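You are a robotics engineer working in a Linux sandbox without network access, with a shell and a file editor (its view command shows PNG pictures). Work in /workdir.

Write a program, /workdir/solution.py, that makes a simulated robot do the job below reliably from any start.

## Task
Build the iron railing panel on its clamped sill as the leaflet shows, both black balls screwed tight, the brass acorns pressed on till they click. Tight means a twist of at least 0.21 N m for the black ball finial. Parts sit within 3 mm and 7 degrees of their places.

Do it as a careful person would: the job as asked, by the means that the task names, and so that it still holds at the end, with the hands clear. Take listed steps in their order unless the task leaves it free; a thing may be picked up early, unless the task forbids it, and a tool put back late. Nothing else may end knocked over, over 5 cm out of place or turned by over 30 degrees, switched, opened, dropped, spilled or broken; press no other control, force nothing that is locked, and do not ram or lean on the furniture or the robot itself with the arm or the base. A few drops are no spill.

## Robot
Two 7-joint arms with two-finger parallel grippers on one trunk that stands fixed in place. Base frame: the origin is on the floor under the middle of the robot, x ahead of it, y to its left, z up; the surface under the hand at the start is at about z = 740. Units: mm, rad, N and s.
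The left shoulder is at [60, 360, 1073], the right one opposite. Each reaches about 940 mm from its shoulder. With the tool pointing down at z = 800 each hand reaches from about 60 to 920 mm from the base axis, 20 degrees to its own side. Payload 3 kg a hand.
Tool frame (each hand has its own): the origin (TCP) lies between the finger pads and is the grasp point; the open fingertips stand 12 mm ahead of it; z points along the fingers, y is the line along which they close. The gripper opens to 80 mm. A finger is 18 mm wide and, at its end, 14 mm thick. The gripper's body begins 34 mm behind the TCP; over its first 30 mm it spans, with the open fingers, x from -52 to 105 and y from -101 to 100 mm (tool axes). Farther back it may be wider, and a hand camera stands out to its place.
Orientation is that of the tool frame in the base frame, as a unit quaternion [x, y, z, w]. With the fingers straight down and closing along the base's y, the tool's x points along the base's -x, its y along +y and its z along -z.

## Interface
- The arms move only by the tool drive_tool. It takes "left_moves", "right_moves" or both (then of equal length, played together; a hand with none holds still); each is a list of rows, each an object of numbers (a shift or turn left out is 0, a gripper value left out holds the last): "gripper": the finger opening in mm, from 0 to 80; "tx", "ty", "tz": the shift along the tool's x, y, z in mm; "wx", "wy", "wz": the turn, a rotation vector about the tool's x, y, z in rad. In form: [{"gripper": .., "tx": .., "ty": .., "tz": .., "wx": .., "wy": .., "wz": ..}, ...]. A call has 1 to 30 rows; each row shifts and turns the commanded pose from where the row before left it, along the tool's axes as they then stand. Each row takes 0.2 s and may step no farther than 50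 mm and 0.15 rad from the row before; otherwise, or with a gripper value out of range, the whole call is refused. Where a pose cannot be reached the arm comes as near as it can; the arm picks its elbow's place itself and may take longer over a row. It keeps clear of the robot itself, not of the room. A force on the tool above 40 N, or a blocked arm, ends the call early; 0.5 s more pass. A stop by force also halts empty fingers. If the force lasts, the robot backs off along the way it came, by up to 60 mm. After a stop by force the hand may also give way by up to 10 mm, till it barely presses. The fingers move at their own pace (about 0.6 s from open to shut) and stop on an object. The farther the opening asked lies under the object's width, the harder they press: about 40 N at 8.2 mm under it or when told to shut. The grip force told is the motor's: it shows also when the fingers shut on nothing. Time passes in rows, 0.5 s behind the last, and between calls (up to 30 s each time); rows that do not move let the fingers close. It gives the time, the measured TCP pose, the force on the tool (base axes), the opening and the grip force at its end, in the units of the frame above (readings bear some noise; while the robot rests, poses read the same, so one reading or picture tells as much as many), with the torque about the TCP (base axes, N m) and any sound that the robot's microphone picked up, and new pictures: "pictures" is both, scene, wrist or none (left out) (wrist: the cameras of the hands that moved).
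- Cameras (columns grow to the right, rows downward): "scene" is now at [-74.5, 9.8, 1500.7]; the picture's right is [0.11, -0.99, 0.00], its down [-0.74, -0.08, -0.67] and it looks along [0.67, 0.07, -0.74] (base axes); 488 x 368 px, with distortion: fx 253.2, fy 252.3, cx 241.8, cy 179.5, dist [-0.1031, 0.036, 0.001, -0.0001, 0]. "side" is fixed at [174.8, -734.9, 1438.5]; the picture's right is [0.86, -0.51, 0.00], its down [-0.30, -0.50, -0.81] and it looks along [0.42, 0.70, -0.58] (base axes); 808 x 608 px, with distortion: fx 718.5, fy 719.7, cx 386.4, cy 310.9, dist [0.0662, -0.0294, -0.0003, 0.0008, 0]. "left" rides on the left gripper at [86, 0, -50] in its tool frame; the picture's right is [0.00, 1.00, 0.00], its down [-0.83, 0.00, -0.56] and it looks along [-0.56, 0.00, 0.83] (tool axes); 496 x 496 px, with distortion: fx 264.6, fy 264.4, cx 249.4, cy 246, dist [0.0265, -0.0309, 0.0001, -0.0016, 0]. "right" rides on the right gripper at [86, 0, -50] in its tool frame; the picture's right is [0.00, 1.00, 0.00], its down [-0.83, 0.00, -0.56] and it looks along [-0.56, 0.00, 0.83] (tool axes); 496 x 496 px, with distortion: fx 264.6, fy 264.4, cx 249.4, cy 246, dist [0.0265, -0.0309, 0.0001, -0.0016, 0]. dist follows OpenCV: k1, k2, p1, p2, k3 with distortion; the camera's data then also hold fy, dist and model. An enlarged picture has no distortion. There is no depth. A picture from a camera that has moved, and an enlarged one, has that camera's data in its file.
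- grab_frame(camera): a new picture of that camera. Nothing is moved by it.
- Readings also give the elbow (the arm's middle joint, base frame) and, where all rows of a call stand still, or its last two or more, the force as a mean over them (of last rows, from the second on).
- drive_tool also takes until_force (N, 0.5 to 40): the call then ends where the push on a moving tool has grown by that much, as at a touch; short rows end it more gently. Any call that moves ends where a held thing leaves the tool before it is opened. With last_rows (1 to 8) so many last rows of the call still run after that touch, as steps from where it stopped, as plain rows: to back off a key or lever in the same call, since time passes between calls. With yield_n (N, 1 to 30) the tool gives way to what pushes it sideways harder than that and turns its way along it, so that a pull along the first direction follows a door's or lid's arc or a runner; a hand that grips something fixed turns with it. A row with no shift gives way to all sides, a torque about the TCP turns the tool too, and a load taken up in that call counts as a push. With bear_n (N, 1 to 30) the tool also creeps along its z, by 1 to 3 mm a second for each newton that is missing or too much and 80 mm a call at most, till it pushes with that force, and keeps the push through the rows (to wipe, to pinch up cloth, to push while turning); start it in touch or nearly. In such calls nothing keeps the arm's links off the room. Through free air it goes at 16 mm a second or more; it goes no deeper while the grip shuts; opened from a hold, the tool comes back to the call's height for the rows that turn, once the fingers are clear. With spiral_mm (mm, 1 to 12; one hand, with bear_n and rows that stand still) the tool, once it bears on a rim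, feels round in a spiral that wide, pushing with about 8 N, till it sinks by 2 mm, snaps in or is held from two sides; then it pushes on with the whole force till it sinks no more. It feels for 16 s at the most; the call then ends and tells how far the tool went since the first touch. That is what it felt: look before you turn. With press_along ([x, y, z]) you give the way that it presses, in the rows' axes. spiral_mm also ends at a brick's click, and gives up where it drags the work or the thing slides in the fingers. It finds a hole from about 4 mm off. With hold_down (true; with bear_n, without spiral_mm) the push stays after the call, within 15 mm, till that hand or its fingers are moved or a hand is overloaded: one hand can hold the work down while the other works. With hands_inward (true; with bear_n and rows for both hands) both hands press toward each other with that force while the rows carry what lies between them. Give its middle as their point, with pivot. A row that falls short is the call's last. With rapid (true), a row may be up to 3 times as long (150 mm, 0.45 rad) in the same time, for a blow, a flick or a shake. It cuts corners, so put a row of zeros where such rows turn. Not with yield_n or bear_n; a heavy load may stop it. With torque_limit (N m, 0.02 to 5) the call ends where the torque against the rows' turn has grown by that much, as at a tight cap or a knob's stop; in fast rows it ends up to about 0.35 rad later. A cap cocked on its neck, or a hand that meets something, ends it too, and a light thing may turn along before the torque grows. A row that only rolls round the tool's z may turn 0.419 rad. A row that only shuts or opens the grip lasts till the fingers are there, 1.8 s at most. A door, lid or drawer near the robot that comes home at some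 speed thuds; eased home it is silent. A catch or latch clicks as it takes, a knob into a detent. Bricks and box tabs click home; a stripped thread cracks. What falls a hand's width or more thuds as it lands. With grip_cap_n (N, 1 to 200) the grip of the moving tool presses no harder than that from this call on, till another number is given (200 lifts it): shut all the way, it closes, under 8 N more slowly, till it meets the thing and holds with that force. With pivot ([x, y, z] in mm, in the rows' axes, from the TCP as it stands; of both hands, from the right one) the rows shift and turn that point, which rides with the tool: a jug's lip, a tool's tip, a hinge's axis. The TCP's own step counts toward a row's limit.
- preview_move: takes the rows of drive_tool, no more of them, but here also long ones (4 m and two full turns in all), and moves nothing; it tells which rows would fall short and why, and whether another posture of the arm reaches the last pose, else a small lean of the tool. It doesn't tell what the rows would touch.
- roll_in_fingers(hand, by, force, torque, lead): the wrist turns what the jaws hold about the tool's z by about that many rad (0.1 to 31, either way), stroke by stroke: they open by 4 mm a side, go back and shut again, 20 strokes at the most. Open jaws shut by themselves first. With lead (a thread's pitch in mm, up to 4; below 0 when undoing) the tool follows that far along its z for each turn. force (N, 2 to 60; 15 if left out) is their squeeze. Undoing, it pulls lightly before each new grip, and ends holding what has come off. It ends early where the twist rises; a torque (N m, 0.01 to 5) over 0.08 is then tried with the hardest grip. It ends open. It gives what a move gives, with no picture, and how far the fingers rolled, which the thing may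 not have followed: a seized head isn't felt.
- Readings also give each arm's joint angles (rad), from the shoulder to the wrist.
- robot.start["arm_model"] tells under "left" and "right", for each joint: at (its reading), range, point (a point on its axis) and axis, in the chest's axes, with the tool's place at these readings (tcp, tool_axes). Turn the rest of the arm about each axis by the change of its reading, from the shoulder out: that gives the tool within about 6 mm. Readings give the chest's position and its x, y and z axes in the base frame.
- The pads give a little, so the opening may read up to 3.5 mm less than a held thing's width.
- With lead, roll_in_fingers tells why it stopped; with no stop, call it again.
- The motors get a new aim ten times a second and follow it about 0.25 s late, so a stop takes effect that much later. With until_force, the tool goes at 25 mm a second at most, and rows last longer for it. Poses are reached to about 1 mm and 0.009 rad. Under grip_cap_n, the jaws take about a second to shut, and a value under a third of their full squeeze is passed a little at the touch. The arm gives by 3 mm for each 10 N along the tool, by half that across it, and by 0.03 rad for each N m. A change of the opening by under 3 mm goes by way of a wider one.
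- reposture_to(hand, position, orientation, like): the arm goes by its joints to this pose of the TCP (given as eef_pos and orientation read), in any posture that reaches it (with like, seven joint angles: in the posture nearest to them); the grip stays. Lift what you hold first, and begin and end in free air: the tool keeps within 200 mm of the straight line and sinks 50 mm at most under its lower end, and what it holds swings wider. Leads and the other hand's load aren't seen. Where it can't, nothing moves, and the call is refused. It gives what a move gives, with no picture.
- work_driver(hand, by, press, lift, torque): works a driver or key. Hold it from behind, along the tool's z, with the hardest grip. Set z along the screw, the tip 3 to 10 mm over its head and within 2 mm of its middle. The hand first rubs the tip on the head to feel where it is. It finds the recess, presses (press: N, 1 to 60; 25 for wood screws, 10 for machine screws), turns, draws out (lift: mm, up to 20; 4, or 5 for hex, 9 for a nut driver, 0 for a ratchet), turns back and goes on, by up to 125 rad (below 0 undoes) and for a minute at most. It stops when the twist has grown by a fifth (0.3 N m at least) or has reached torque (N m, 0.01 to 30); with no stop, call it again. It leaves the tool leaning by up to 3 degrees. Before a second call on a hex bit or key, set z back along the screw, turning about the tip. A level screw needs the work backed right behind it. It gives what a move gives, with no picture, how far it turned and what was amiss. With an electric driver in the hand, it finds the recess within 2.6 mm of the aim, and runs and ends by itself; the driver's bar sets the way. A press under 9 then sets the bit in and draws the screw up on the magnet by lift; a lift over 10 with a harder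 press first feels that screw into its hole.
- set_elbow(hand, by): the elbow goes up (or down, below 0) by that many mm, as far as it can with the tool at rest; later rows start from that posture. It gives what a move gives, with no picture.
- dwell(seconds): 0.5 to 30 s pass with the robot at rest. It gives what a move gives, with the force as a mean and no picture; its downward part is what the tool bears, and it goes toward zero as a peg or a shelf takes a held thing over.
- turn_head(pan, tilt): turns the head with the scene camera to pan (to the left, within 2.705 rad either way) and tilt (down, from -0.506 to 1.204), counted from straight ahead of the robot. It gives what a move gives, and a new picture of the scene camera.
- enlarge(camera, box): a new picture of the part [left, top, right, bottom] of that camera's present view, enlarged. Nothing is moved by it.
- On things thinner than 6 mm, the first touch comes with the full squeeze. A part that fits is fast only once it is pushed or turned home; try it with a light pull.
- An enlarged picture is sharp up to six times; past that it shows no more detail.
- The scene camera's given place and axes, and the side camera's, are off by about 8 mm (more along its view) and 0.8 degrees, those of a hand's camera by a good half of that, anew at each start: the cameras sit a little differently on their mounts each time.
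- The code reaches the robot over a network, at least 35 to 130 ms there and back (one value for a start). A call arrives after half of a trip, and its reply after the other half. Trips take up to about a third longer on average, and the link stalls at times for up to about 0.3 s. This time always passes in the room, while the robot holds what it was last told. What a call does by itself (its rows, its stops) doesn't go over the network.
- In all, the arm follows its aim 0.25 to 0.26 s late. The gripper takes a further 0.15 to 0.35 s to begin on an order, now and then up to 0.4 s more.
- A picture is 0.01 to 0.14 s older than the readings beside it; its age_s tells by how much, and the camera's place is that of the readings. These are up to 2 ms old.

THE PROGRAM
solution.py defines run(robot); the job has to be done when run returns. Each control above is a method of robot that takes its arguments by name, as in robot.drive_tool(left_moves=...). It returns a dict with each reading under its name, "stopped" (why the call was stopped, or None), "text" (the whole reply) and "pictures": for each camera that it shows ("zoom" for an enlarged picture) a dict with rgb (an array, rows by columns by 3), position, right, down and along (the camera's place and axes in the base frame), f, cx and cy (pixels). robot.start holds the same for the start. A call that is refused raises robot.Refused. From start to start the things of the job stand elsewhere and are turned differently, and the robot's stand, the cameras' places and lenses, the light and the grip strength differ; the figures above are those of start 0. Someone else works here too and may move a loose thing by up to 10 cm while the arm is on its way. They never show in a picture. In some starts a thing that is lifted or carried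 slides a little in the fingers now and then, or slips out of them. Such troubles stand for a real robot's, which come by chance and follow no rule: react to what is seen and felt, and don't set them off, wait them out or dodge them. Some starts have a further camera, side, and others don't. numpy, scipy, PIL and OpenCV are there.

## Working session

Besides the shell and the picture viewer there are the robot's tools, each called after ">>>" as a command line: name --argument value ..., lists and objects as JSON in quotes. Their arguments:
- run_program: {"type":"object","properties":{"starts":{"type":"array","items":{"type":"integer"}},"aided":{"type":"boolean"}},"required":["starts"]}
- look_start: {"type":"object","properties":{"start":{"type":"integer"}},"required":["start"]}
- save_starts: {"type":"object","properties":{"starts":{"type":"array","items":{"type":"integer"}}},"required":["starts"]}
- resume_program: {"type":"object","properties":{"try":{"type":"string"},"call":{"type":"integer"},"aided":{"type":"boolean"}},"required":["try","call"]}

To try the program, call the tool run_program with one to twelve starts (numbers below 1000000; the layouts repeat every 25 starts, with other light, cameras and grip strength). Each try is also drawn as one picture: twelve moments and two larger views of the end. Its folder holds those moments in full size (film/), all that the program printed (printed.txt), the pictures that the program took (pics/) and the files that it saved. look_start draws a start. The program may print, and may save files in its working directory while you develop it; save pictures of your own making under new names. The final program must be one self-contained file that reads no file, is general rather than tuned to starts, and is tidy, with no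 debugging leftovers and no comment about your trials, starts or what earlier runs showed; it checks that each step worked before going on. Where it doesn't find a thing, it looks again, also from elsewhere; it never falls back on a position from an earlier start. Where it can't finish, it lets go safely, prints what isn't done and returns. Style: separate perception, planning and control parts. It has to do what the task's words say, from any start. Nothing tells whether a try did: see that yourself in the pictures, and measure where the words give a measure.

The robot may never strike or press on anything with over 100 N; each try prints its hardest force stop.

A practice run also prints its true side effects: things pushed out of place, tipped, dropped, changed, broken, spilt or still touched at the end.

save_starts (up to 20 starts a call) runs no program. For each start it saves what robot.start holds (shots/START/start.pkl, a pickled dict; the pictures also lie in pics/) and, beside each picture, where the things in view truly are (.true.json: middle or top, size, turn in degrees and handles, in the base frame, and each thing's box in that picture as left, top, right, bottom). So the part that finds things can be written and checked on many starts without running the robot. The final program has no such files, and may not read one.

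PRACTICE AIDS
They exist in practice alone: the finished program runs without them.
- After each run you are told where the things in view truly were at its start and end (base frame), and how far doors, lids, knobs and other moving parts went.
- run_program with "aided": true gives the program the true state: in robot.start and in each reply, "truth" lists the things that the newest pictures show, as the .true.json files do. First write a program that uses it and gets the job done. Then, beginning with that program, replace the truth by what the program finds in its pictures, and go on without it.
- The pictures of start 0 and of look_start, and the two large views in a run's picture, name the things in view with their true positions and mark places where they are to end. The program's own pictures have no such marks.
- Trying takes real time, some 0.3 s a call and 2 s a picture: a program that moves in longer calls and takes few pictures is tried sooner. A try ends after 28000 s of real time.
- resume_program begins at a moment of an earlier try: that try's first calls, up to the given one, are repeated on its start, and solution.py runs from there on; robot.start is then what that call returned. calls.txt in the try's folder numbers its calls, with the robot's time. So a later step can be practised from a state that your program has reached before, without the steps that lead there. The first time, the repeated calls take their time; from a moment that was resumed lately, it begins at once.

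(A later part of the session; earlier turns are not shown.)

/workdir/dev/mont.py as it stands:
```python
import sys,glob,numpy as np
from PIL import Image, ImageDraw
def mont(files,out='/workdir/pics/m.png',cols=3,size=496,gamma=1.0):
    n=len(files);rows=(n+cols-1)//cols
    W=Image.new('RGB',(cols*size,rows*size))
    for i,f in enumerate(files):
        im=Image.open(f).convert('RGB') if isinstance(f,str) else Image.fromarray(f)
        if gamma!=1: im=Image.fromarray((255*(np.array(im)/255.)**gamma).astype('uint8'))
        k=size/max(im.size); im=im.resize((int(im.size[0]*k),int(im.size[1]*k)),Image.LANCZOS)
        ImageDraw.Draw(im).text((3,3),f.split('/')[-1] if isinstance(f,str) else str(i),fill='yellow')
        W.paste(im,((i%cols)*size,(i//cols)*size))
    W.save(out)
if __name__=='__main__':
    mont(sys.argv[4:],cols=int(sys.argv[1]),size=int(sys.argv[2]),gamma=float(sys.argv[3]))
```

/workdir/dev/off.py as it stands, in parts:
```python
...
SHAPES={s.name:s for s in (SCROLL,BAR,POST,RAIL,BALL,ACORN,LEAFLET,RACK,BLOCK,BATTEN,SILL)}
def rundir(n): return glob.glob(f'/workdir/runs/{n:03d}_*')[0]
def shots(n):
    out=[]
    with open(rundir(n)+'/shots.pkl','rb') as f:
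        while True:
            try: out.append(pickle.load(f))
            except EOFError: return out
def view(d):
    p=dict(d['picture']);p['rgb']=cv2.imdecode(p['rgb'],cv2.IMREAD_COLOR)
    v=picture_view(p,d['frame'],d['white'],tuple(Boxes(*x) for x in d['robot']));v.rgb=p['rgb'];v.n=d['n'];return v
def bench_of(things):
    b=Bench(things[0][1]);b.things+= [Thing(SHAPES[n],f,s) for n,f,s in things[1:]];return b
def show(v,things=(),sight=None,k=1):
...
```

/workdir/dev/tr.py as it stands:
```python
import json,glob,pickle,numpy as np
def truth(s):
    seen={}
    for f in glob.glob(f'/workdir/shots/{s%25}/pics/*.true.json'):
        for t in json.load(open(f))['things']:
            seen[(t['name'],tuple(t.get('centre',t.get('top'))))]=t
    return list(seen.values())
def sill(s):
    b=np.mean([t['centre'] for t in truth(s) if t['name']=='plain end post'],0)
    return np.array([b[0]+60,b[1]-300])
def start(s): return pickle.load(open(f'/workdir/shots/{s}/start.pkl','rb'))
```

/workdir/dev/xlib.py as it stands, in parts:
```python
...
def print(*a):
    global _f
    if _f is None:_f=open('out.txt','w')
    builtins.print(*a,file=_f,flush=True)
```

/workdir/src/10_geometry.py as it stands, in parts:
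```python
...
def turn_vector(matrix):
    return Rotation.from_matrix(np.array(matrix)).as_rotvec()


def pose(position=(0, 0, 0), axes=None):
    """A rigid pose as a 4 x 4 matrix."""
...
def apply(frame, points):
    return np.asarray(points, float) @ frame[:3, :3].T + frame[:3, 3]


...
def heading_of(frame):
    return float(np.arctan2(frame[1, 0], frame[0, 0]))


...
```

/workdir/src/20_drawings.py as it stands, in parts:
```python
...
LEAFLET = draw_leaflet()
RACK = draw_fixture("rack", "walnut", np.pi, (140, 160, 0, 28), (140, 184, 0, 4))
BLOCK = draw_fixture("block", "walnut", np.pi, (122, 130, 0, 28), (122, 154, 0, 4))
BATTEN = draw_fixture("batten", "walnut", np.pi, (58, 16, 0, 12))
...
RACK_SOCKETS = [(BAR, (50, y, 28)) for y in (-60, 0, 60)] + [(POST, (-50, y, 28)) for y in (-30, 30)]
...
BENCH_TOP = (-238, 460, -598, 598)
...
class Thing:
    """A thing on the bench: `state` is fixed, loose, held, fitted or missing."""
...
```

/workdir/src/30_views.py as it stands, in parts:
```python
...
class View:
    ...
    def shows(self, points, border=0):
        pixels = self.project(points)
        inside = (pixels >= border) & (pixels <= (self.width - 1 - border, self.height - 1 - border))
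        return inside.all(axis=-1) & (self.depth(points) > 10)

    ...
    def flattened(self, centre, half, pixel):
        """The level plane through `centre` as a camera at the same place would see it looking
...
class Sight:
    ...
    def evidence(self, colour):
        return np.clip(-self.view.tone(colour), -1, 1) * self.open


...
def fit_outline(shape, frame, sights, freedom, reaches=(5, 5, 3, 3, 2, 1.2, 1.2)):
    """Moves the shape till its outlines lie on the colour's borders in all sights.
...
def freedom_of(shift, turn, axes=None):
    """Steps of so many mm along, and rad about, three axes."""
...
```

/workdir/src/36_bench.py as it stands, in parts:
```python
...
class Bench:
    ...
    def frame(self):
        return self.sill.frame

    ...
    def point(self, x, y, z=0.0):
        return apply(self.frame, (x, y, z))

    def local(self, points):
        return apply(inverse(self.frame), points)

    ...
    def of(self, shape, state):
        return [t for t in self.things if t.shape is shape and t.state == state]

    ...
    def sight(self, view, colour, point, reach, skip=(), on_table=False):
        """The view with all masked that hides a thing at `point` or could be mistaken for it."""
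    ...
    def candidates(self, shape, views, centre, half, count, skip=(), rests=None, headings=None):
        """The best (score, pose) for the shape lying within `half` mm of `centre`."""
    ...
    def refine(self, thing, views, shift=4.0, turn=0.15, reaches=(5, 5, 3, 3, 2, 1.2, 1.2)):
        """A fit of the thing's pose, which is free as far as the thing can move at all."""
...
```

>>> run_program --starts '[3,5,18,24]' --aided true

```text
start 3: the program ran to its end; ended at 72 s after 56 calls; force stops 0; side effects: none; picture: runs/008_start3/film.png
truly, at the start (base frame, mm): twisted bar middle [605.0, 465.0, 835.0], turned -90.0 degrees; twisted bar middle [605.0, 405.0, 835.0], turned -90.0 degrees; twisted bar middle [605.0, 345.0, 835.0], turned -90.0 degrees; plain end post middle [505.0, 435.0, 834.0], turned -90.0 degrees; plain end post middle [505.0, 375.0, 834.0], turned -90.0 degrees; heart scroll middle [352.0, -65.0, 748.0], turned -90.0 degrees; heart scroll middle [841.0, -280.0, 748.0], turned -3.0 degrees; heart scroll middle [520.0, -29.0, 760.0], turned 64.0 degrees; heart scroll middle [439.0, -391.0, 748.0], turned 96.0 degrees; punched top rail middle [462.0, 56.0, 752.0], turned -100.0 degrees; black ball finial middle [739.0, 404.0, 759.0], turned 18.0 degrees; black ball finial middle [366.0, 282.0, 759.0], turned -106.0 degrees; brass acorn finial middle [482.0, -187.0, 761.0], turned -158.0 degrees; brass acorn finial middle [415.0, -260.0, 761.0], turned -47.0 degrees; brass acorn finial middle [662.0, -261.0, 761.0], turned 98.0 degrees; leaflet middle [843.0, 56.0, 873.0], turned -95.0 degrees
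truly, at the end (base frame, mm): twisted bar middle [605.0, 465.0, 835.0], turned -90.0 degrees; twisted bar middle [605.0, 405.0, 835.0], turned -90.0 degrees; twisted bar middle [605.0, 345.0, 835.0], turned -90.0 degrees; plain end post middle [505.0, 435.0, 834.0], turned -90.0 degrees; plain end post middle [505.0, 375.0, 834.0], turned -90.0 degrees; heart scroll middle [352.0, -65.0, 748.0], turned -90.0 degrees; heart scroll middle [841.0, -280.0, 748.0], turned -3.0 degrees; heart scroll middle [520.0, -29.0, 760.0], turned 64.0 degrees; heart scroll middle [439.0, -391.0, 748.0], turned 96.0 degrees; punched top rail middle [462.0, 56.0, 752.0], turned -100.0 degrees; black ball finial middle [739.0, 404.0, 759.0], turned 18.0 degrees; black ball finial middle [366.0, 282.0, 759.0], turned -106.0 degrees; brass acorn finial middle [482.0, -187.0, 761.0], turned -158.0 degrees; brass acorn finial middle [415.0, -260.0, 761.0], turned -47.0 degrees; brass acorn finial middle [662.0, -261.0, 761.0], turned 98.0 degrees

start 5: the program ran to its end; ended at 72 s after 58 calls; force stops 0; side effects: none; picture: runs/008_start5/film.png
truly, at the start (base frame, mm): twisted bar middle [455.0, 315.0, 835.0], turned -90.0 degrees; twisted bar middle [455.0, 255.0, 835.0], turned -90.0 degrees; twisted bar middle [455.0, 195.0, 835.0], turned -90.0 degrees; plain end post middle [355.0, 285.0, 834.0], turned -90.0 degrees; plain end post middle [355.0, 225.0, 834.0], turned -90.0 degrees; heart scroll middle [493.0, -136.0, 748.0], turned -178.0 degrees; heart scroll middle [285.0, -520.0, 748.0], turned -62.0 degrees; heart scroll middle [222.0, -274.0, 748.0], turned 162.0 degrees; heart scroll middle [484.0, -235.0, 748.0], turned -13.0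 degrees; punched top rail middle [327.0, -84.0, 750.0], turned -85.0 degrees; black ball finial middle [365.0, 372.0, 759.0], turned -96.0 degrees; black ball finial middle [550.0, 156.0, 759.0], turned 65.0 degrees; brass acorn finial middle [387.0, -300.0, 761.0], turned 70.0 degrees; brass acorn finial middle [540.0, -424.0, 761.0], turned -175.0 degrees; brass acorn finial middle [396.0, -542.0, 761.0], turned -165.0 degrees; leaflet middle [697.0, -151.0, 873.0], turned -106.0 degrees
truly, at the end (base frame, mm): twisted bar middle [455.0, 315.0, 835.0], turned -90.0 degrees; twisted bar middle [455.0, 255.0, 835.0], turned -90.0 degrees; twisted bar middle [455.0, 195.0, 835.0], turned -90.0 degrees; plain end post middle [355.0, 285.0, 834.0], turned -90.0 degrees; plain end post middle [355.0, 225.0, 834.0], turned -90.0 degrees; heart scroll middle [493.0, -136.0, 748.0], turned -178.0 degrees; heart scroll middle [285.0, -520.0, 748.0], turned -62.0 degrees; heart scroll middle [222.0, -274.0, 748.0], turned 162.0 degrees; heart scroll middle [484.0, -235.0, 748.0], turned -13.0 degrees; punched top rail middle [327.0, -84.0, 750.0], turned -85.0 degrees; black ball finial middle [365.0, 372.0, 759.0], turned -96.0 degrees; black ball finial middle [550.0, 156.0, 759.0], turned 65.0 degrees; brass acorn finial middle [387.0, -300.0, 761.0], turned 70.0 degrees; brass acorn finial middle [540.0, -424.0, 761.0], turned -175.0 degrees; brass acorn finial middle [396.0, -542.0, 761.0], turned -165.0 degrees

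start 18: the program ran to its end; ended at 73 s after 57 calls; force stops 0; side effects: none; picture: runs/008_start18/film.png
truly, at the start (base frame, mm): twisted bar middle [605.0, 515.0, 835.0], turned -90.0 degrees; twisted bar middle [605.0, 455.0, 835.0], turned -90.0 degrees; twisted bar middle [605.0, 395.0, 835.0], turned -90.0 degrees; plain end post middle [505.0, 485.0, 834.0], turned -90.0 degrees; plain end post middle [505.0, 425.0, 834.0], turned -90.0 degrees; heart scroll middle [666.0, 1.0, 748.0], turned 16.0 degrees; heart scroll middle [732.0, -175.0, 748.0], turned -53.0 degrees; heart scroll middle [709.0, -362.0, 748.0], turned -53.0 degrees; heart scroll middle [485.0, -335.0, 748.0], turned 56.0 degrees; punched top rail middle [476.0, 162.0, 744.0], turned -85.0 degrees; black ball finial middle [634.0, 207.0, 759.0], turned 137.0 degrees; black ball finial middle [705.0, 434.0, 759.0], turned -152.0 degrees; brass acorn finial middle [387.0, -365.0, 761.0], turned 133.0 degrees; brass acorn finial middle [413.0, 93.0, 761.0], turned -171.0 degrees; brass acorn finial middle [475.0, -197.0, 761.0], turned -66.0 degrees
truly, at the end (base frame, mm): twisted bar middle [605.0, 515.0, 835.0], turned -90.0 degrees; twisted bar middle [605.0, 455.0, 835.0], turned -90.0 degrees; twisted bar middle [605.0, 395.0, 835.0], turned -90.0 degrees; plain end post middle [505.0, 485.0, 834.0], turned -90.0 degrees; plain end post middle [505.0, 425.0, 834.0], turned -90.0 degrees; heart scroll middle [666.0, 1.0, 748.0], turned 16.0 degrees; heart scroll middle [732.0, -175.0, 748.0], turned -53.0 degrees; heart scroll middle [709.0, -362.0, 748.0], turned -53.0 degrees; heart scroll middle [485.0, -335.0, 748.0], turned 56.0 degrees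; punched top rail middle [476.0, 162.0, 744.0], turned -85.0 degrees; black ball finial middle [634.0, 207.0, 759.0], turned 137.0 degrees; black ball finial middle [705.0, 434.0, 759.0], turned -152.0 degrees; brass acorn finial middle [387.0, -365.0, 761.0], turned 133.0 degrees; brass acorn finial middle [413.0, 93.0, 761.0], turned -171.0 degrees; brass acorn finial middle [475.0, -197.0, 761.0], turned -66.0 degrees

start 24: the program ran to its end; ended at 69 s after 57 calls; force stops 0; side effects: none; picture: runs/008_start24/film.png
truly, at the start (base frame, mm): twisted bar middle [555.0, 315.0, 835.0], turned -90.0 degrees; twisted bar middle [555.0, 255.0, 835.0], turned -90.0 degrees; twisted bar middle [555.0, 195.0, 835.0], turned -90.0 degrees; plain end post middle [455.0, 285.0, 834.0], turned -90.0 degrees; plain end post middle [455.0, 225.0, 834.0], turned -90.0 degrees; heart scroll middle [313.0, -196.0, 748.0], turned -176.0 degrees; heart scroll middle [649.0, -108.0, 748.0], turned -171.0 degrees; heart scroll middle [386.0, -593.0, 748.0], turned 152.0 degrees; heart scroll middle [373.0, -395.0, 748.0], turned 13.0 degrees; punched top rail middle [382.0, -115.0, 756.0], turned -93.0 degrees; black ball finial middle [302.0, -26.0, 759.0], turned -88.0 degrees; black ball finial middle [655.0, 124.0, 759.0], turned -67.0 degrees; brass acorn finial middle [455.0, -274.0, 761.0], turned -148.0 degrees; brass acorn finial middle [493.0, -560.0, 761.0], turned -170.0 degrees; brass acorn finial middle [601.0, -248.0, 761.0], turned -81.0 degrees; leaflet middle [828.0, -170.0, 873.0], turned -93.0 degrees
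truly, at the end (base frame, mm): twisted bar middle [555.0, 315.0, 835.0], turned -90.0 degrees; twisted bar middle [555.0, 255.0, 835.0], turned -90.0 degrees; twisted bar middle [555.0, 195.0, 835.0], turned -90.0 degrees; plain end post middle [455.0, 285.0, 834.0], turned -90.0 degrees; plain end post middle [455.0, 225.0, 834.0], turned -90.0 degrees; heart scroll middle [313.0, -196.0, 748.0], turned -176.0 degrees; heart scroll middle [649.0, -108.0, 748.0], turned -171.0 degrees; heart scroll middle [386.0, -593.0, 748.0], turned 152.0 degrees; heart scroll middle [373.0, -395.0, 748.0], turned 13.0 degrees; punched top rail middle [382.0, -115.0, 756.0], turned -93.0 degrees; black ball finial middle [302.0, -26.0, 759.0], turned -88.0 degrees; black ball finial middle [655.0, 124.0, 759.0], turned -67.0 degrees; brass acorn finial middle [455.0, -274.0, 761.0], turned -148.0 degrees; brass acorn finial middle [493.0, -560.0, 761.0], turned -170.0 degrees; brass acorn finial middle [601.0, -248.0, 761.0], turned -81.0 degrees
```

```bash
cd /workdir; ls runs; for d in $(ls -d runs/* | tail -4); do echo $d; cat $d/out.txt; done
```

```text
003_start4
004_start4
005_start4
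006_start4
007_start11
008_start18
008_start24
008_start3
008_start5
runs/008_start18
leaflet [(0.4365217983722687, array([294.,  44.,   0.]), 0.10000000000000193)]
rack [(0.45197489857673645, array([-12.94, 331.89,   0.  ]), 1.8457457784393227e-15)]
sill right 0.8260282278060913 [560.  120.4 740. ] 1.304512053934559e-15
calibration right (array([-0.24,  2.61,  4.22]), array([-3.53,  5.25,  2.92]), array([565.04, 119.8 , 740.21]), 1.6895864205333817, 0.0949687705027807)
sill left 0.8223950266838074 [566.24 118.6  740.21] 0.011689586420533391
calibration left (array([  0.28,  -0.44, -10.05]), array([0.92, 0.6 , 6.27]), array([564.94, 119.71, 740.51]), 2.046217305981124, 0.06898305246058246)
done [564.99 119.75 740.36] [5, 6, 7, 8, 13, 14, 15, 16] 76.19041681289673 5.368805349 72.7
runs/008_start24
leaflet [(0.46159106492996216, array([303.43, -71.35,   0.  ]), -0.06999999999999819)]
rack [(0.6255939602851868, array([-15.16, 331.58,   0.  ]), -0.019999999999998144)]
sill right 0.8407188653945923 [516.  -75.2 740. ] 0.010000000000001327
calibration right (array([-5.3 , -1.77, -3.7 ]), array([-0.5 ,  1.63, 10.81]), array([514.65, -80.05, 740.74]), 0.2202697930091164, 0.08131115213462775)
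sill left 0.8256738185882568 [514.65 -84.85 740.74] 0.0002202697930091303
calibration left (array([ 4.29, -2.  , -3.57]), array([-3.52,  2.  ,  0.28]), array([514.55, -80.2 , 739.98]), 3.6351978094033637, 0.14161625982977563)
done [514.6  -80.12 740.36] [5, 6, 7, 8, 13, 14, 15, 16] 71.13102340698242 5.172675056 68.8
runs/008_start3
leaflet [(0.5240552425384521, array([270.32,  -7.99,   0.  ]), -0.1399999999999983)]
rack [(0.4150574803352356, array([-19.96, 331.07,   0.  ]), 0.010000000000001827)]
sill right 0.8092378377914429 [569.6  68.  740. ] 0.010000000000001244
calibration right (array([-1.75, -5.64,  7.93]), array([-1.41, 14.33,  6.57]), array([565.03,  69.89, 739.58]), 1.0442754647484012, 0.08713667746461908)
sill left 0.8223486542701721 [563.83  66.29 739.58] 0.011044275464748407
calibration left (array([ 4.65, -0.72,  2.42]), array([-5.35, -3.12,  7.27]), array([564.98,  69.62, 740.17]), -1.4043860168242448, 0.09648005372197328)
done [565.01  69.76 739.88] [5, 6, 7, 8, 13, 14, 15, 16] 74.24363279342651 5.439817319 71.6
runs/008_start5
leaflet [(0.563758909702301, array([258.6 , -60.12,   0.  ]), -0.4099999999999985)]
rack [(0.48006460070610046, array([-15.37, 334.32,   0.  ]), -0.00999999999999815)]
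sill right 0.8341290950775146 [416.4 -80.4 740. ] 1.304512053934559e-15
calibration right (array([-1.69, -0.45, -2.54]), array([4.43, 5.15, 6.12]), array([414.64, -79.96, 740.  ]), -1.7004637926762, 0.08843822080853378)
sill left 0.8366172909736633 [414.64 -81.16 740.  ] -0.001700463792676186
calibration left (array([3.61, 0.78, 3.9 ]), array([ 2.85, -4.79,  2.3 ]), array([414.92, -80.01, 740.3 ]), -2.9337857593712475, 0.08631301972892129)
done [414.78 -79.99 740.15] [5, 6, 7, 8, 13, 14, 15, 16] 75.03668594360352 5.118599793 72.1
```

```bash
cd /workdir; python3 - <<'E'
import re
s=open('dev/off.py').read()
s=s.replace("def rundir(n): return glob.glob(f'/workdir/runs/{n:03d}_*')[0]\ndef shots(n):","def rundir(n): return glob.glob(f'/workdir/runs/{n:03d}_*')[0] if isinstance(n,int) else '/workdir/runs/%03d_start%d'%n\ndef shots(n):")
open('dev/off.py','w').write(s)
E
cat > dev/t2.py <<'E'
from off import *
S=shots((8,3))
mont([show(view(S[k])) for k in (0,5,6,7,8,13,14,15,16)],cols=3,size=496)
for k in (0,5): print(S[k]['truth'])
E
python3 dev/t2.py | cut -c1-900; cat runs/008_start3/trace.txt | cut -c1-200 | head -30
```

```text
[{'name': 'twisted bar', 'centre': [605.0, 465.0, 835.0], 'size': [18.0, 18.0, 178.0], 'yaw': -90.0, 'tilt': 0, 'foot_top_z': [746.0, 924.0]}, {'name': 'twisted bar', 'centre': [605.0, 405.0, 835.0], 'size': [18.0, 18.0, 178.0], 'yaw': -90.0, 'tilt': 0, 'foot_top_z': [746.0, 924.0]}, {'name': 'twisted bar', 'centre': [605.0, 345.0, 835.0], 'size': [18.0, 18.0, 178.0], 'yaw': -90.0, 'tilt': 0, 'foot_top_z': [746.0, 924.0]}, {'name': 'plain end post', 'centre': [505.0, 435.0, 834.0], 'size': [16.0, 16.0, 176.0], 'yaw': -90.0, 'tilt': 0, 'foot_top_z': [746.0, 922.0]}, {'name': 'plain end post', 'centre': [505.0, 375.0, 834.0], 'size': [16.0, 16.0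, 176.0], 'yaw': -90.0, 'tilt': 0, 'foot_top_z': [746.0, 922.0]}, {'name': 'heart scroll', 'centre': [352.0, -65.0, 748.0], 'size': [52.0, 16.0, 93.0], 'yaw': -90.0, 'tilt': 92, 'foot_top_z': [738.0, 757.0]}, {'name': 'heart scroll', 'centre': [841.
[{'name': 'twisted bar', 'centre': [605.0, 465.0, 835.0], 'size': [18.0, 18.0, 178.0], 'yaw': -90.0, 'tilt': 0, 'foot_top_z': [746.0, 924.0]}, {'name': 'twisted bar', 'centre': [605.0, 405.0, 835.0], 'size': [18.0, 18.0, 178.0], 'yaw': -90.0, 'tilt': 0, 'foot_top_z': [746.0, 924.0]}, {'name': 'twisted bar', 'centre': [605.0, 345.0, 835.0], 'size': [18.0, 18.0, 178.0], 'yaw': -90.0, 'tilt': 0, 'foot_top_z': [746.0, 924.0]}, {'name': 'plain end post', 'centre': [505.0, 435.0, 834.0], 'size': [16.0, 16.0, 176.0], 'yaw': -90.0, 'tilt': 0, 'foot_top_z': [746.0, 922.0]}, {'name': 'plain end post', 'centre': [505.0, 375.0, 834.0], 'size': [16.0, 16.0, 176.0], 'yaw': -90.0, 'tilt': 0, 'foot_top_z': [746.0, 922.0]}, {'name': 'heart scroll', 'centre': [352.0, -65.0, 748.0], 'size': [52.0, 16.0, 93.0], 'yaw': -90.0, 'tilt': 92, 'foot_top_z': [738.0, 757.0]}, {'name': 'heart scroll', 'centre': [841.
1 1/0.9 1.2 drive_tool {'right_moves': 3} [[478.4, -77.2, 1070.5], [0.0, -0.4, 0.1], 79.7, 0.0]
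2 2/1.3 2.9 reposture_to {'hand': 'left'} [[389.5, 309.7, 1130.3], [-0.3, 0.2, 0.1], 80.4, 0.0]
3 4/1.8 5.4 reposture_to {'hand': 'right'} [[390.8, -379.1, 1129.4], [0.7, 0.4, 0.1], 79.7, 0.1]
4 6/1.4 None grab_frame {'camera': 'scene'} []
5 11/3.4 10.8 reposture_to {'hand': 'right'} [[577.7, 74.8, 1021.0], [0.1, -0.2, 0.2], 79.7, 0.1]
6 12/1.2 11.8 dwell {'seconds': 0.5} []
7 13/0.9 None enlarge {'camera': 'right', 'box': [55, 51, 444, 440]} ['1.26 times; it has an f, cx and cy of its own']
8 15/1.6 14.5 reposture_to {'hand': 'right'} [[525.2, 67.4, 887.8], [0.7, 0.2, -0.6], 79.7, 0.0]
9 15/0.7 15.5 dwell {'seconds': 0.5} []
10 16/1.1 None grab_frame {'camera': 'right'} []
11 18/1.6 18.4 reposture_to {'hand': 'right'} [[556.4, 22.2, 927.2], [0.7, -0.6, 0.9], 79.7, 0.1]
12 19/1.2 19.4 dwell {'seconds': 0.5} []
13 20/1.0 None enlarge {'camera': 'right', 'box': [63, 61, 433, 431]} ['1.33 times; it has an f, cx and cy of its own']
14 22/1.3 21.3 reposture_to {'hand': 'right'} [[567.7, 69.8, 904.9], [-0.5, 0.5, -1.4], 79.7, 0.0]
15 22/0.5 22.3 dwell {'seconds': 0.5} []
16 23/1.1 None enlarge {'camera': 'right', 'box': [38, 35, 459, 456]} ['1.15 times; it has an f, cx and cy of its own']
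17 26/1.7 24.9 reposture_to {'hand': 'right'} [[550.0, 39.7, 957.1], [0.3, -0.2, 0.5], 79.7, 0.1]
18 28/2.3 26.9 reposture_to {'hand': 'right'} [[508.8, 39.6, 1032.5], [-0.3, 0.2, -0.3], 79.7, 0.0]
19 28/0.6 27.9 dwell {'seconds': 0.5} []
20 30/1.1 None enlarge {'camera': 'right', 'box': [54, 57, 438, 441]} ['1.28 times; it has an f, cx and cy of its own']
21 31/0.9 29.6 reposture_to {'hand': 'right'} [[650.6, 9.9, 1030.0], [-0.1, 0.7, 1.0], 79.7, 0.0]
22 31/0.7 30.7 dwell {'seconds': 0.5} []
23 33/1.5 None enlarge {'camera': 'right', 'box': [56, 58, 439, 441]} ['1.28 times; it has an f, cx and cy of its own']
24 34/0.9 32.2 reposture_to {'hand': 'right'} [[709.4, -320.4, 1033.1], [0.5, 0.6, 0.9], 79.7, 0.0]
25 34/0.6 33.3 dwell {'seconds': 0.5} []
26 36/1.1 None enlarge {'camera': 'right', 'box': [55, 58, 438, 441]} ['1.28 times; it has an f, cx and cy of its own']
27 37/1.4 35.9 reposture_to {'hand': 'right'} [[509.2, -320.4, 1032.6], [0.0, -0.2, 0.5], 79.7, 0.0]
28 38/1.4 36.9 dwell {'seconds': 0.5} []
29 40/1.3 None enlarge {'camera': 'right', 'box': [54, 57, 438, 441]} ['1.28 times; it has an f, cx and cy of its own']
30 41/1.6 39.1 reposture_to {'hand': 'right'} [[390.0, -379.9, 1130.0], [0.5, -0.4, 0.2], 79.7, 0.1]
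```

View /workdir/pics/m.png

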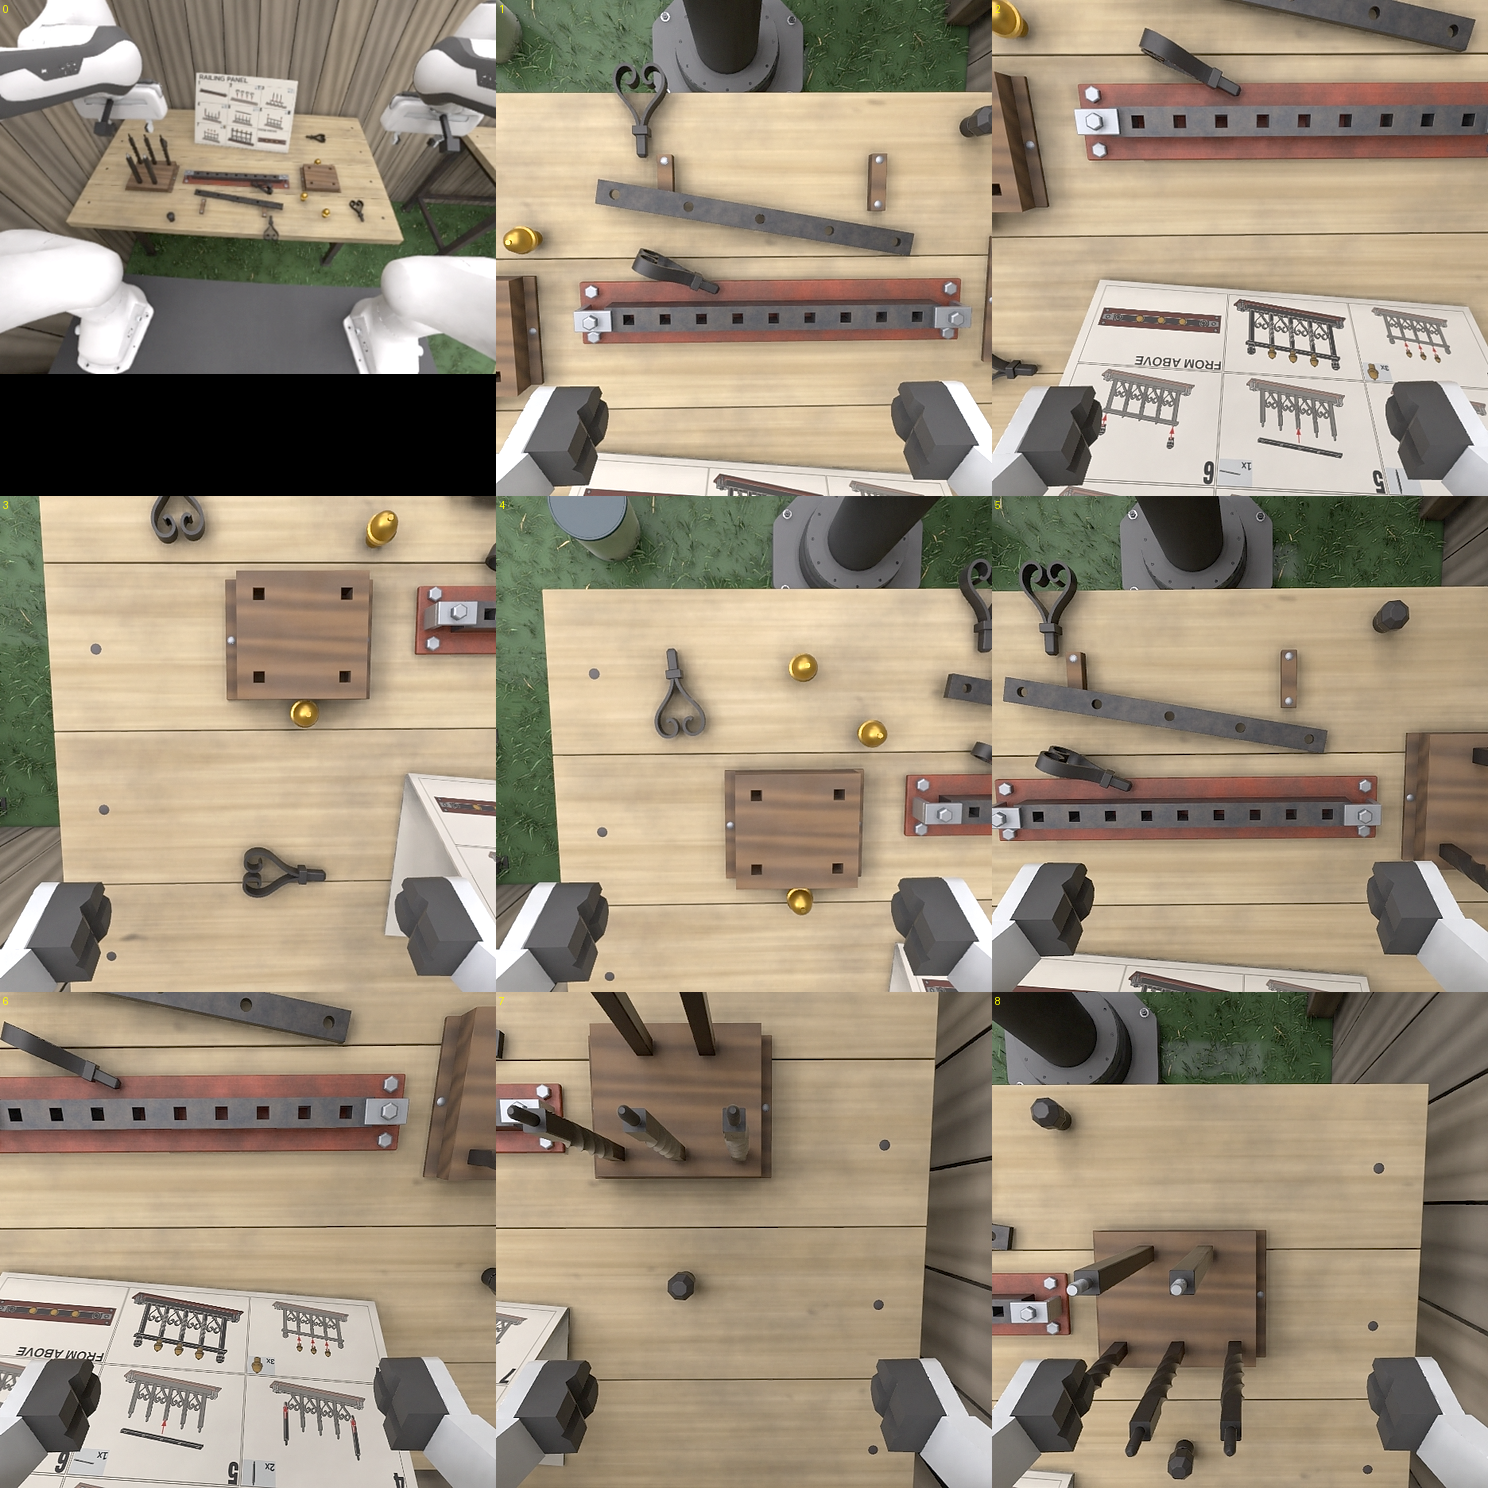

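```bash
cd /workdir; python3 - <<'E'
import sys;sys.path.insert(0,'dev')
import tr,numpy as np
for s in range(25):
    S=tr.sill(s)-[0,35]
    for t in tr.truth(s):
        n=t['name']
        odd=(n=='heart scroll' and (t['centre'][2]>749.5 or abs(t['tilt']-91)>3)) or ('finial' in n and (t['tilt']>1 or t['foot_top_z'][0]>741)) or ('rail' in n and t['tilt']>0)
        if odd: print(s,n[:12],np.array(t['centre'][:2])-S,t['centre'][2],t['yaw'],t['tilt'],t['foot_top_z'])
    print(s,'count',len([t for t in tr.truth(s) if t['name']!='leaflet'])) if len([t for t in tr.truth(s) if t['name']!='leaflet'])!=15 else 0
E
```

```text
0 heart scroll [ -57. -197.] 752.0 -127.0 96 [739.0, 765.0]
0 punched top  [-115.   35.] 751.0 -105.0 2 [740.0, 761.0]
1 heart scroll [-45. -33.] 753.0 -149.0 95 [738.0, 767.0]
1 heart scroll [ -44. -150.] 753.0 -24.0 94 [738.0, 767.0]
1 heart scroll [ 67. -30.] 750.0 -119.0 86 [738.0, 763.0]
2 heart scroll [-44. -12.] 753.0 -150.0 95 [738.0, 767.0]
3 heart scroll [-45. -99.] 760.0 64.0 78 [725.0, 795.0]
3 punched top  [-103.  -14.] 752.0 -100.0 3 [740.0, 764.0]
4 heart scroll [ -37. -143.] 767.0 68.0 116 [739.0, 794.0]
4 punched top  [-159.   82.] 755.0 -94.0 4 [740.0, 769.0]
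5 punched top  [-88.  -4.] 750.0 -85.0 31 [740.0, 760.0]
7 heart scroll [-59. -99.] 750.0 141.0 86 [737.0, 764.0]
8 heart scroll [   9. -455.] 757.0 -110.0 73 [719.0, 796.0]
8 heart scroll [64. -1.] 750.0 -47.0 86 [737.0, 763.0]
9 heart scroll [48.  6.] 752.0 19.0 93 [738.0, 766.0]
9 heart scroll [   6. -251.] 765.0 11.0 61 [734.0, 797.0]
9 heart scroll [ -35. -169.] 756.0 -12.0 91 [739.0, 773.0]
10 heart scroll [  61. -128.] 750.0 -127.0 85 [737.0, 764.0]
10 punched top  [-103.   31.] 753.0 -93.0 25 [740.0, 767.0]
12 heart scroll [ 62. -94.] 750.0 -99.0 85 [738.0, 763.0]
13 heart scroll [ -57. -120.] 750.0 6.0 88 [737.0, 763.0]
13 heart scroll [-75. -62.] 754.0 140.0 82 [729.0, 780.0]
13 heart scroll [ 51. -95.] 750.0 178.0 88 [736.0, 764.0]
14 heart scroll [ -47. -116.] 752.0 -163.0 93 [738.0, 766.0]
14 punched top  [-169.   33.] 752.0 -97.0 3 [740.0, 765.0]
16 heart scroll [-79. -87.] 753.0 115.0 80 [735.0, 771.0]
17 heart scroll [69. 62.] 750.0 -54.0 86 [738.0, 763.0]
20 heart scroll [ -58. -117.] 750.0 34.0 86 [737.0, 764.0]
21 heart scroll [55. 11.] 750.0 176.0 88 [737.0, 763.0]
21 heart scroll [  40. -159.] 755.0 23.0 92 [738.0, 771.0]
21 heart scroll [-60. -96.] 750.0 4.0 89 [737.0, 762.0]
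22 heart scroll [ -56. -156.] 750.0 180.0 88 [737.0, 763.0]
23 heart scroll [ -48. -450.] 752.0 140.0 85 [732.0, 772.0]
```

```bash
cd /workdir; cat >> src/36_bench.py <<'E'

    def stains(self, colour, views, skip=()):
        """The spots of this colour on the table that no known thing explains, the largest first."""
        pixel = 3.0
        centre = self.point(np.mean(BENCH_TOP[:2]), 0, 12)
        flats = [self.sight(view.flattened(centre, (380, 630), pixel), colour, centre, 30, skip, True) for view in views]
        share = sum(flat.evidence(colour) for flat in flats) / np.maximum(sum(flat.open.astype(int) for flat in flats), 1)
        solid = cv2.morphologyEx((share > 0.05).astype(np.uint8), cv2.MORPH_OPEN, np.ones((2, 2), np.uint8))
        heat = cv2.GaussianBlur(solid.astype(np.float32), (0, 0), 14 / pixel)
        spots = []
        while heat.max() > 0.1 and len(spots) < 30:
            row, column = np.unravel_index(heat.argmax(), heat.shape)
            spots.append(centre + pixel * np.array([column - heat.shape[1] // 2, heat.shape[0] // 2 - row, 0]))
            cv2.circle(heat, (int(column), int(row)), int(45 / pixel), 0.0, -1)
        return spots
E
cat > dev/t3.py <<'E'
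from off import *
for st in map(int,sys.argv[1:]):
    key=(8,st);S=shots(key);U=pickle.load(open(rundir(key)+'/setup.pkl','rb'))
    b=bench_of(U['things']);V=[view(S[k]) for k in U['views']];ALL=[view(d) for d in S[1:]]
    T=tr.truth(st);t0=time.time()
    lf=b.of(LEAFLET,'fixed')[0];rk=b.of(RACK,'fixed')[0]
    for th in (lf,rk):
        print(th.shape.name,th.frame[:3,3],heading_of(th.frame))
        sights=[b.sight(v,th.shape.colour,th.middle,th.shape.reach,[th]) for v in V if v.shows(apply(th.frame,th.shape.points)).mean()>0.1]
        f=fit_outline(th.shape,th.frame,sights,freedom_of((25,25,0),(0,0,.15)),(30,30,20,20,10,10,5,3,2));th.frame=f.frame
        print('  ->',f.frame[:3,3],b.local(f.frame[:3,3]),heading_of(f.frame),f.seen,f.match,time.time()-t0)
    print([ (t['centre'],np.radians(t['yaw']+90)) for t in T if t['name']=='leaflet'])
    for sh,sp in ((BLOCK,(20,-335)),(BATTEN,(-140,110)),(BATTEN,(-140,-110))):
        c=b.candidates(sh,V,b.point(*sp),60,1,headings=[heading_of(b.frame)])
        th=Thing(sh,c[0][1],'fixed');f=b.refine(th,V);th.frame=f.frame;b.things.append(th)
        print(sh.name,c[0][0],b.local(f.frame[:3,3]),heading_of(f.frame),f.seen,f.match,time.time()-t0)
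    ups=[Thing(sh,rk.frame@pose(p)) for sh,p in RACK_SOCKETS];b.things+=ups
    for th in ups:
        f=b.refine(th,V,2,.03);print(th.shape.name,f.frame[:3,3],turn_vector(f.frame[:3,:3]),f.seen,f.match,time.time()-t0);th.frame=f.frame
    for col in ('iron','brass'): print(col,[b.local(s)[:2].round().tolist() for s in b.stains(col,V)],time.time()-t0)
    print([(t['name'][:8],(np.array(t['centre'][:2])-b.frame[:2,3]).round().tolist()) for t in T if 'bar' not in t['name'] and 'post' not in t['name']])
    pickle.dump([(t.shape.name,t.frame,t.state) for t in b.things],open(f'/tmp/b{st}.pkl','wb'))
    mont([show(v,b.things) for v in V],cols=3)
E
python3 dev/t3.py 5 18 24 3
```

```text
leaflet [ 672.77 -142.69  740.15] -0.4099999999999985
  -> [ 699.1  -151.64  740.15] [284.49 -71.     0.  ] -0.27924262447220816 0.10117563234770217 0.8415492957746479 0.6090548038482666
rack [402.75 254.47 740.15] -0.00999999999999815
  -> [402.97 253.11 740.15] [-12.58 333.06   0.  ] -9.77639722582997e-05 0.4798136645962733 0.4994606256742179 1.0594332218170166
[([697.0, -151.0, 873.0], np.float64(-0.2792526803190927))]
block 0.5113824605941772 [  19.96 -334.87    0.  ] -0.0006303804571720476 0.5771704180064309 0.7158774373259053 1.4241619110107422
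batten 0.46685296297073364 [-146.07  111.8     0.  ] 0.0023157223356080193 0.5752895752895753 0.610738255033557 1.7903480529785156
batten 0.46622157096862793 [-139.56 -112.04    0.  ] 0.005221194098918628 0.6192307692307693 0.8881987577639752 2.1761889457702637
bar [454.85 195.07 768.92] [ 0.02 -0.01 -0.  ] 0.26597938144329897 0.46511627906976744 2.5937719345092773
bar [455.09 254.7  767.85] [-0.   -0.   -0.01] 1.0 0.7046979865771812 2.8042829036712646
bar [454.79 314.55 767.71] [-0.01  0.   -0.  ] 1.0 0.7355371900826446 3.0127248764038086
post [353.76 224.77 769.24] [-0.01  0.    0.04] 0.4897959183673469 0.6510416666666666 3.3251724243164062
post [353.49 285.7  769.2 ] [0.   0.01 0.03] 0.6963350785340314 0.5864661654135338 3.53419828414917
iron [[-93.0, 114.0], [-81.0, -42.0], [-87.0, 24.0], [-75.0, -120.0], [-90.0, 69.0], [78.0, -90.0], [-49.0, 450.0], [-183.0, -169.0], [37.0, -270.0], [57.0, -183.0], [-8.0, -273.0], [-72.0, -165.0], [137.0, 234.0], [-195.0, -214.0], [81.0, -45.0], [75.0, -141.0], [204.0, -90.0], [-96.0, 159.0], [-155.0, -463.0], [-104.0, -429.0], [82.0, -273.0], [-105.0, -82.0], [-4.0, 246.0], [-51.0, -81.0], [62.0, 300.0]] 4.051699161529541
brass [[130.0, -345.0], [-23.0, -222.0], [-14.0, -465.0]] 4.574689865112305
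[('heart sc', [78.0, -56.0]), ('heart sc', [-130.0, -440.0]), ('heart sc', [-193.0, -194.0]), ('heart sc', [69.0, -155.0]), ('punched ', [-88.0, -4.0]), ('black ba', [-50.0, 452.0]), ('black ba', [135.0, 236.0]), ('brass ac', [-28.0, -220.0]), ('brass ac', [125.0, -344.0]), ('brass ac', [-19.0, -462.0]), ('leaflet', [282.0, -71.0])]
leaflet [858.99 163.75 740.36] 0.10000000000000193
  -> [877.66 170.62 740.36] [312.76  50.28   0.  ] 0.07995023190745996 0.0900562851782364 0.8819444444444444 0.622582197189331
rack [552.05 451.64 740.36] 1.8457457784393227e-15
  -> [552.72 452.61 740.36] [-11.65 332.88   0.  ] -0.0008594735814135342 0.47616553169198533 0.5610561056105611 0.9420557022094727
[]
block 0.5419169068336487 [  18.94 -335.23    0.  ] -4.07204708315859e-05 0.5353218210361067 0.7521994134897361 1.190145492553711
batten 0.5109767913818359 [-141.04  112.      0.  ] 0.003063431420322184 0.7301587301587301 0.8840579710144928 1.3890609741210938
batten 0.5422162413597107 [-139.24 -111.83    0.  ] 0.0029445573576645278 0.7421052631578947 0.8794326241134752 1.589599609375
bar [604.53 394.64 768.45] [0. 0. 0.] 0.289760348583878 0.556390977443609 1.9087936878204346
bar [605.9  454.64 768.25] [-0.   -0.   -0.01] 1.0 0.6232876712328768 2.070995807647705
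bar [604.85 514.76 767.88] [-0.    0.   -0.01] 1.0 0.7043478260869566 2.219161033630371
post [504.42 424.22 768.66] [-0.01  0.01  0.03] 0.5135135135135135 0.7315789473684211 2.4399282932281494
post [504.03 483.99 768.1 ] [-0.01  0.01  0.03] 0.7336956521739131 0.6444444444444445 2.5858681201934814
iron [[-93.0, 111.0], [-87.0, 63.0], [-96.0, 156.0], [-78.0, -42.0], [-84.0, 18.0], [-75.0, -87.0], [128.0, -504.0], [117.0, -147.0], [146.0, -315.0], [145.0, 312.0], [249.0, 51.0], [-55.0, -480.0], [75.0, 87.0], [161.0, -471.0], [182.0, -285.0], [38.0, -273.0], [246.0, 6.0], [-88.0, -447.0], [99.0, -105.0], [-99.0, 201.0], [246.0, 96.0], [-7.0, -270.0], [-3.0, 246.0], [288.0, 75.0], [225.0, 189.0], [-51.0, 246.0], [276.0, -141.0], [267.0, -48.0], [273.0, -96.0], [-72.0, -132.0]] 2.939276695251465
brass [[-178.0, -488.0], [-88.0, -321.0], [-150.0, -30.0]] 3.3125534057617188
[('heart sc', [101.0, -119.0]), ('heart sc', [167.0, -295.0]), ('heart sc', [144.0, -482.0]), ('heart sc', [-80.0, -455.0]), ('punched ', [-89.0, 42.0]), ('black ba', [69.0, 87.0]), ('black ba', [140.0, 314.0]), ('brass ac', [-178.0, -485.0]), ('brass ac', [-152.0, -27.0]), ('brass ac', [-90.0, -317.0])]
leaflet [ 816.55 -157.52  740.36] -0.06999999999999819
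  -> [ 830.97 -169.64  740.36] [316.19 -90.13   0.  ] -0.05427075240510291 0.09503239740820735 0.8901515151515151 0.43430352210998535
rack [506.07 251.69 740.36] -0.019999999999998144
  -> [502.03 252.84 740.36] [-11.93 332.99   0.  ] -0.00011921782120099583 0.46905876235049404 0.655210643015521 0.7609379291534424
[([828.0, -170.0, 873.0], np.float64(-0.05235987755982989))]
block 0.4532337486743927 [  18.51 -335.22    0.  ] -0.0009218985369893172 0.5936995153473344 0.6585034013605442 1.0226330757141113
batten 0.2956910729408264 [-139.1   112.18    0.  ] 0.006314967955721707 0.7315789473684211 0.5611510791366906 1.2235081195831299Traceback (most recent call last):
  File "/workdir/dev/t3.py", line 15, in <module>
    th=Thing(sh,c[0][1],'fixed');f=b.refine(th,V);th.frame=f.frame;b.things.append(th)
                ~^^^
IndexError: list index out of range
```

```bash
cd /workdir; python3 dev/t3.py 18 | head -1
```

```text
leaflet [858.99 163.75 740.36] 0.10000000000000193
```

```bash
cd /workdir; python3 dev/t3.py 18 >/dev/null; echo
```

```text
(no output)
```

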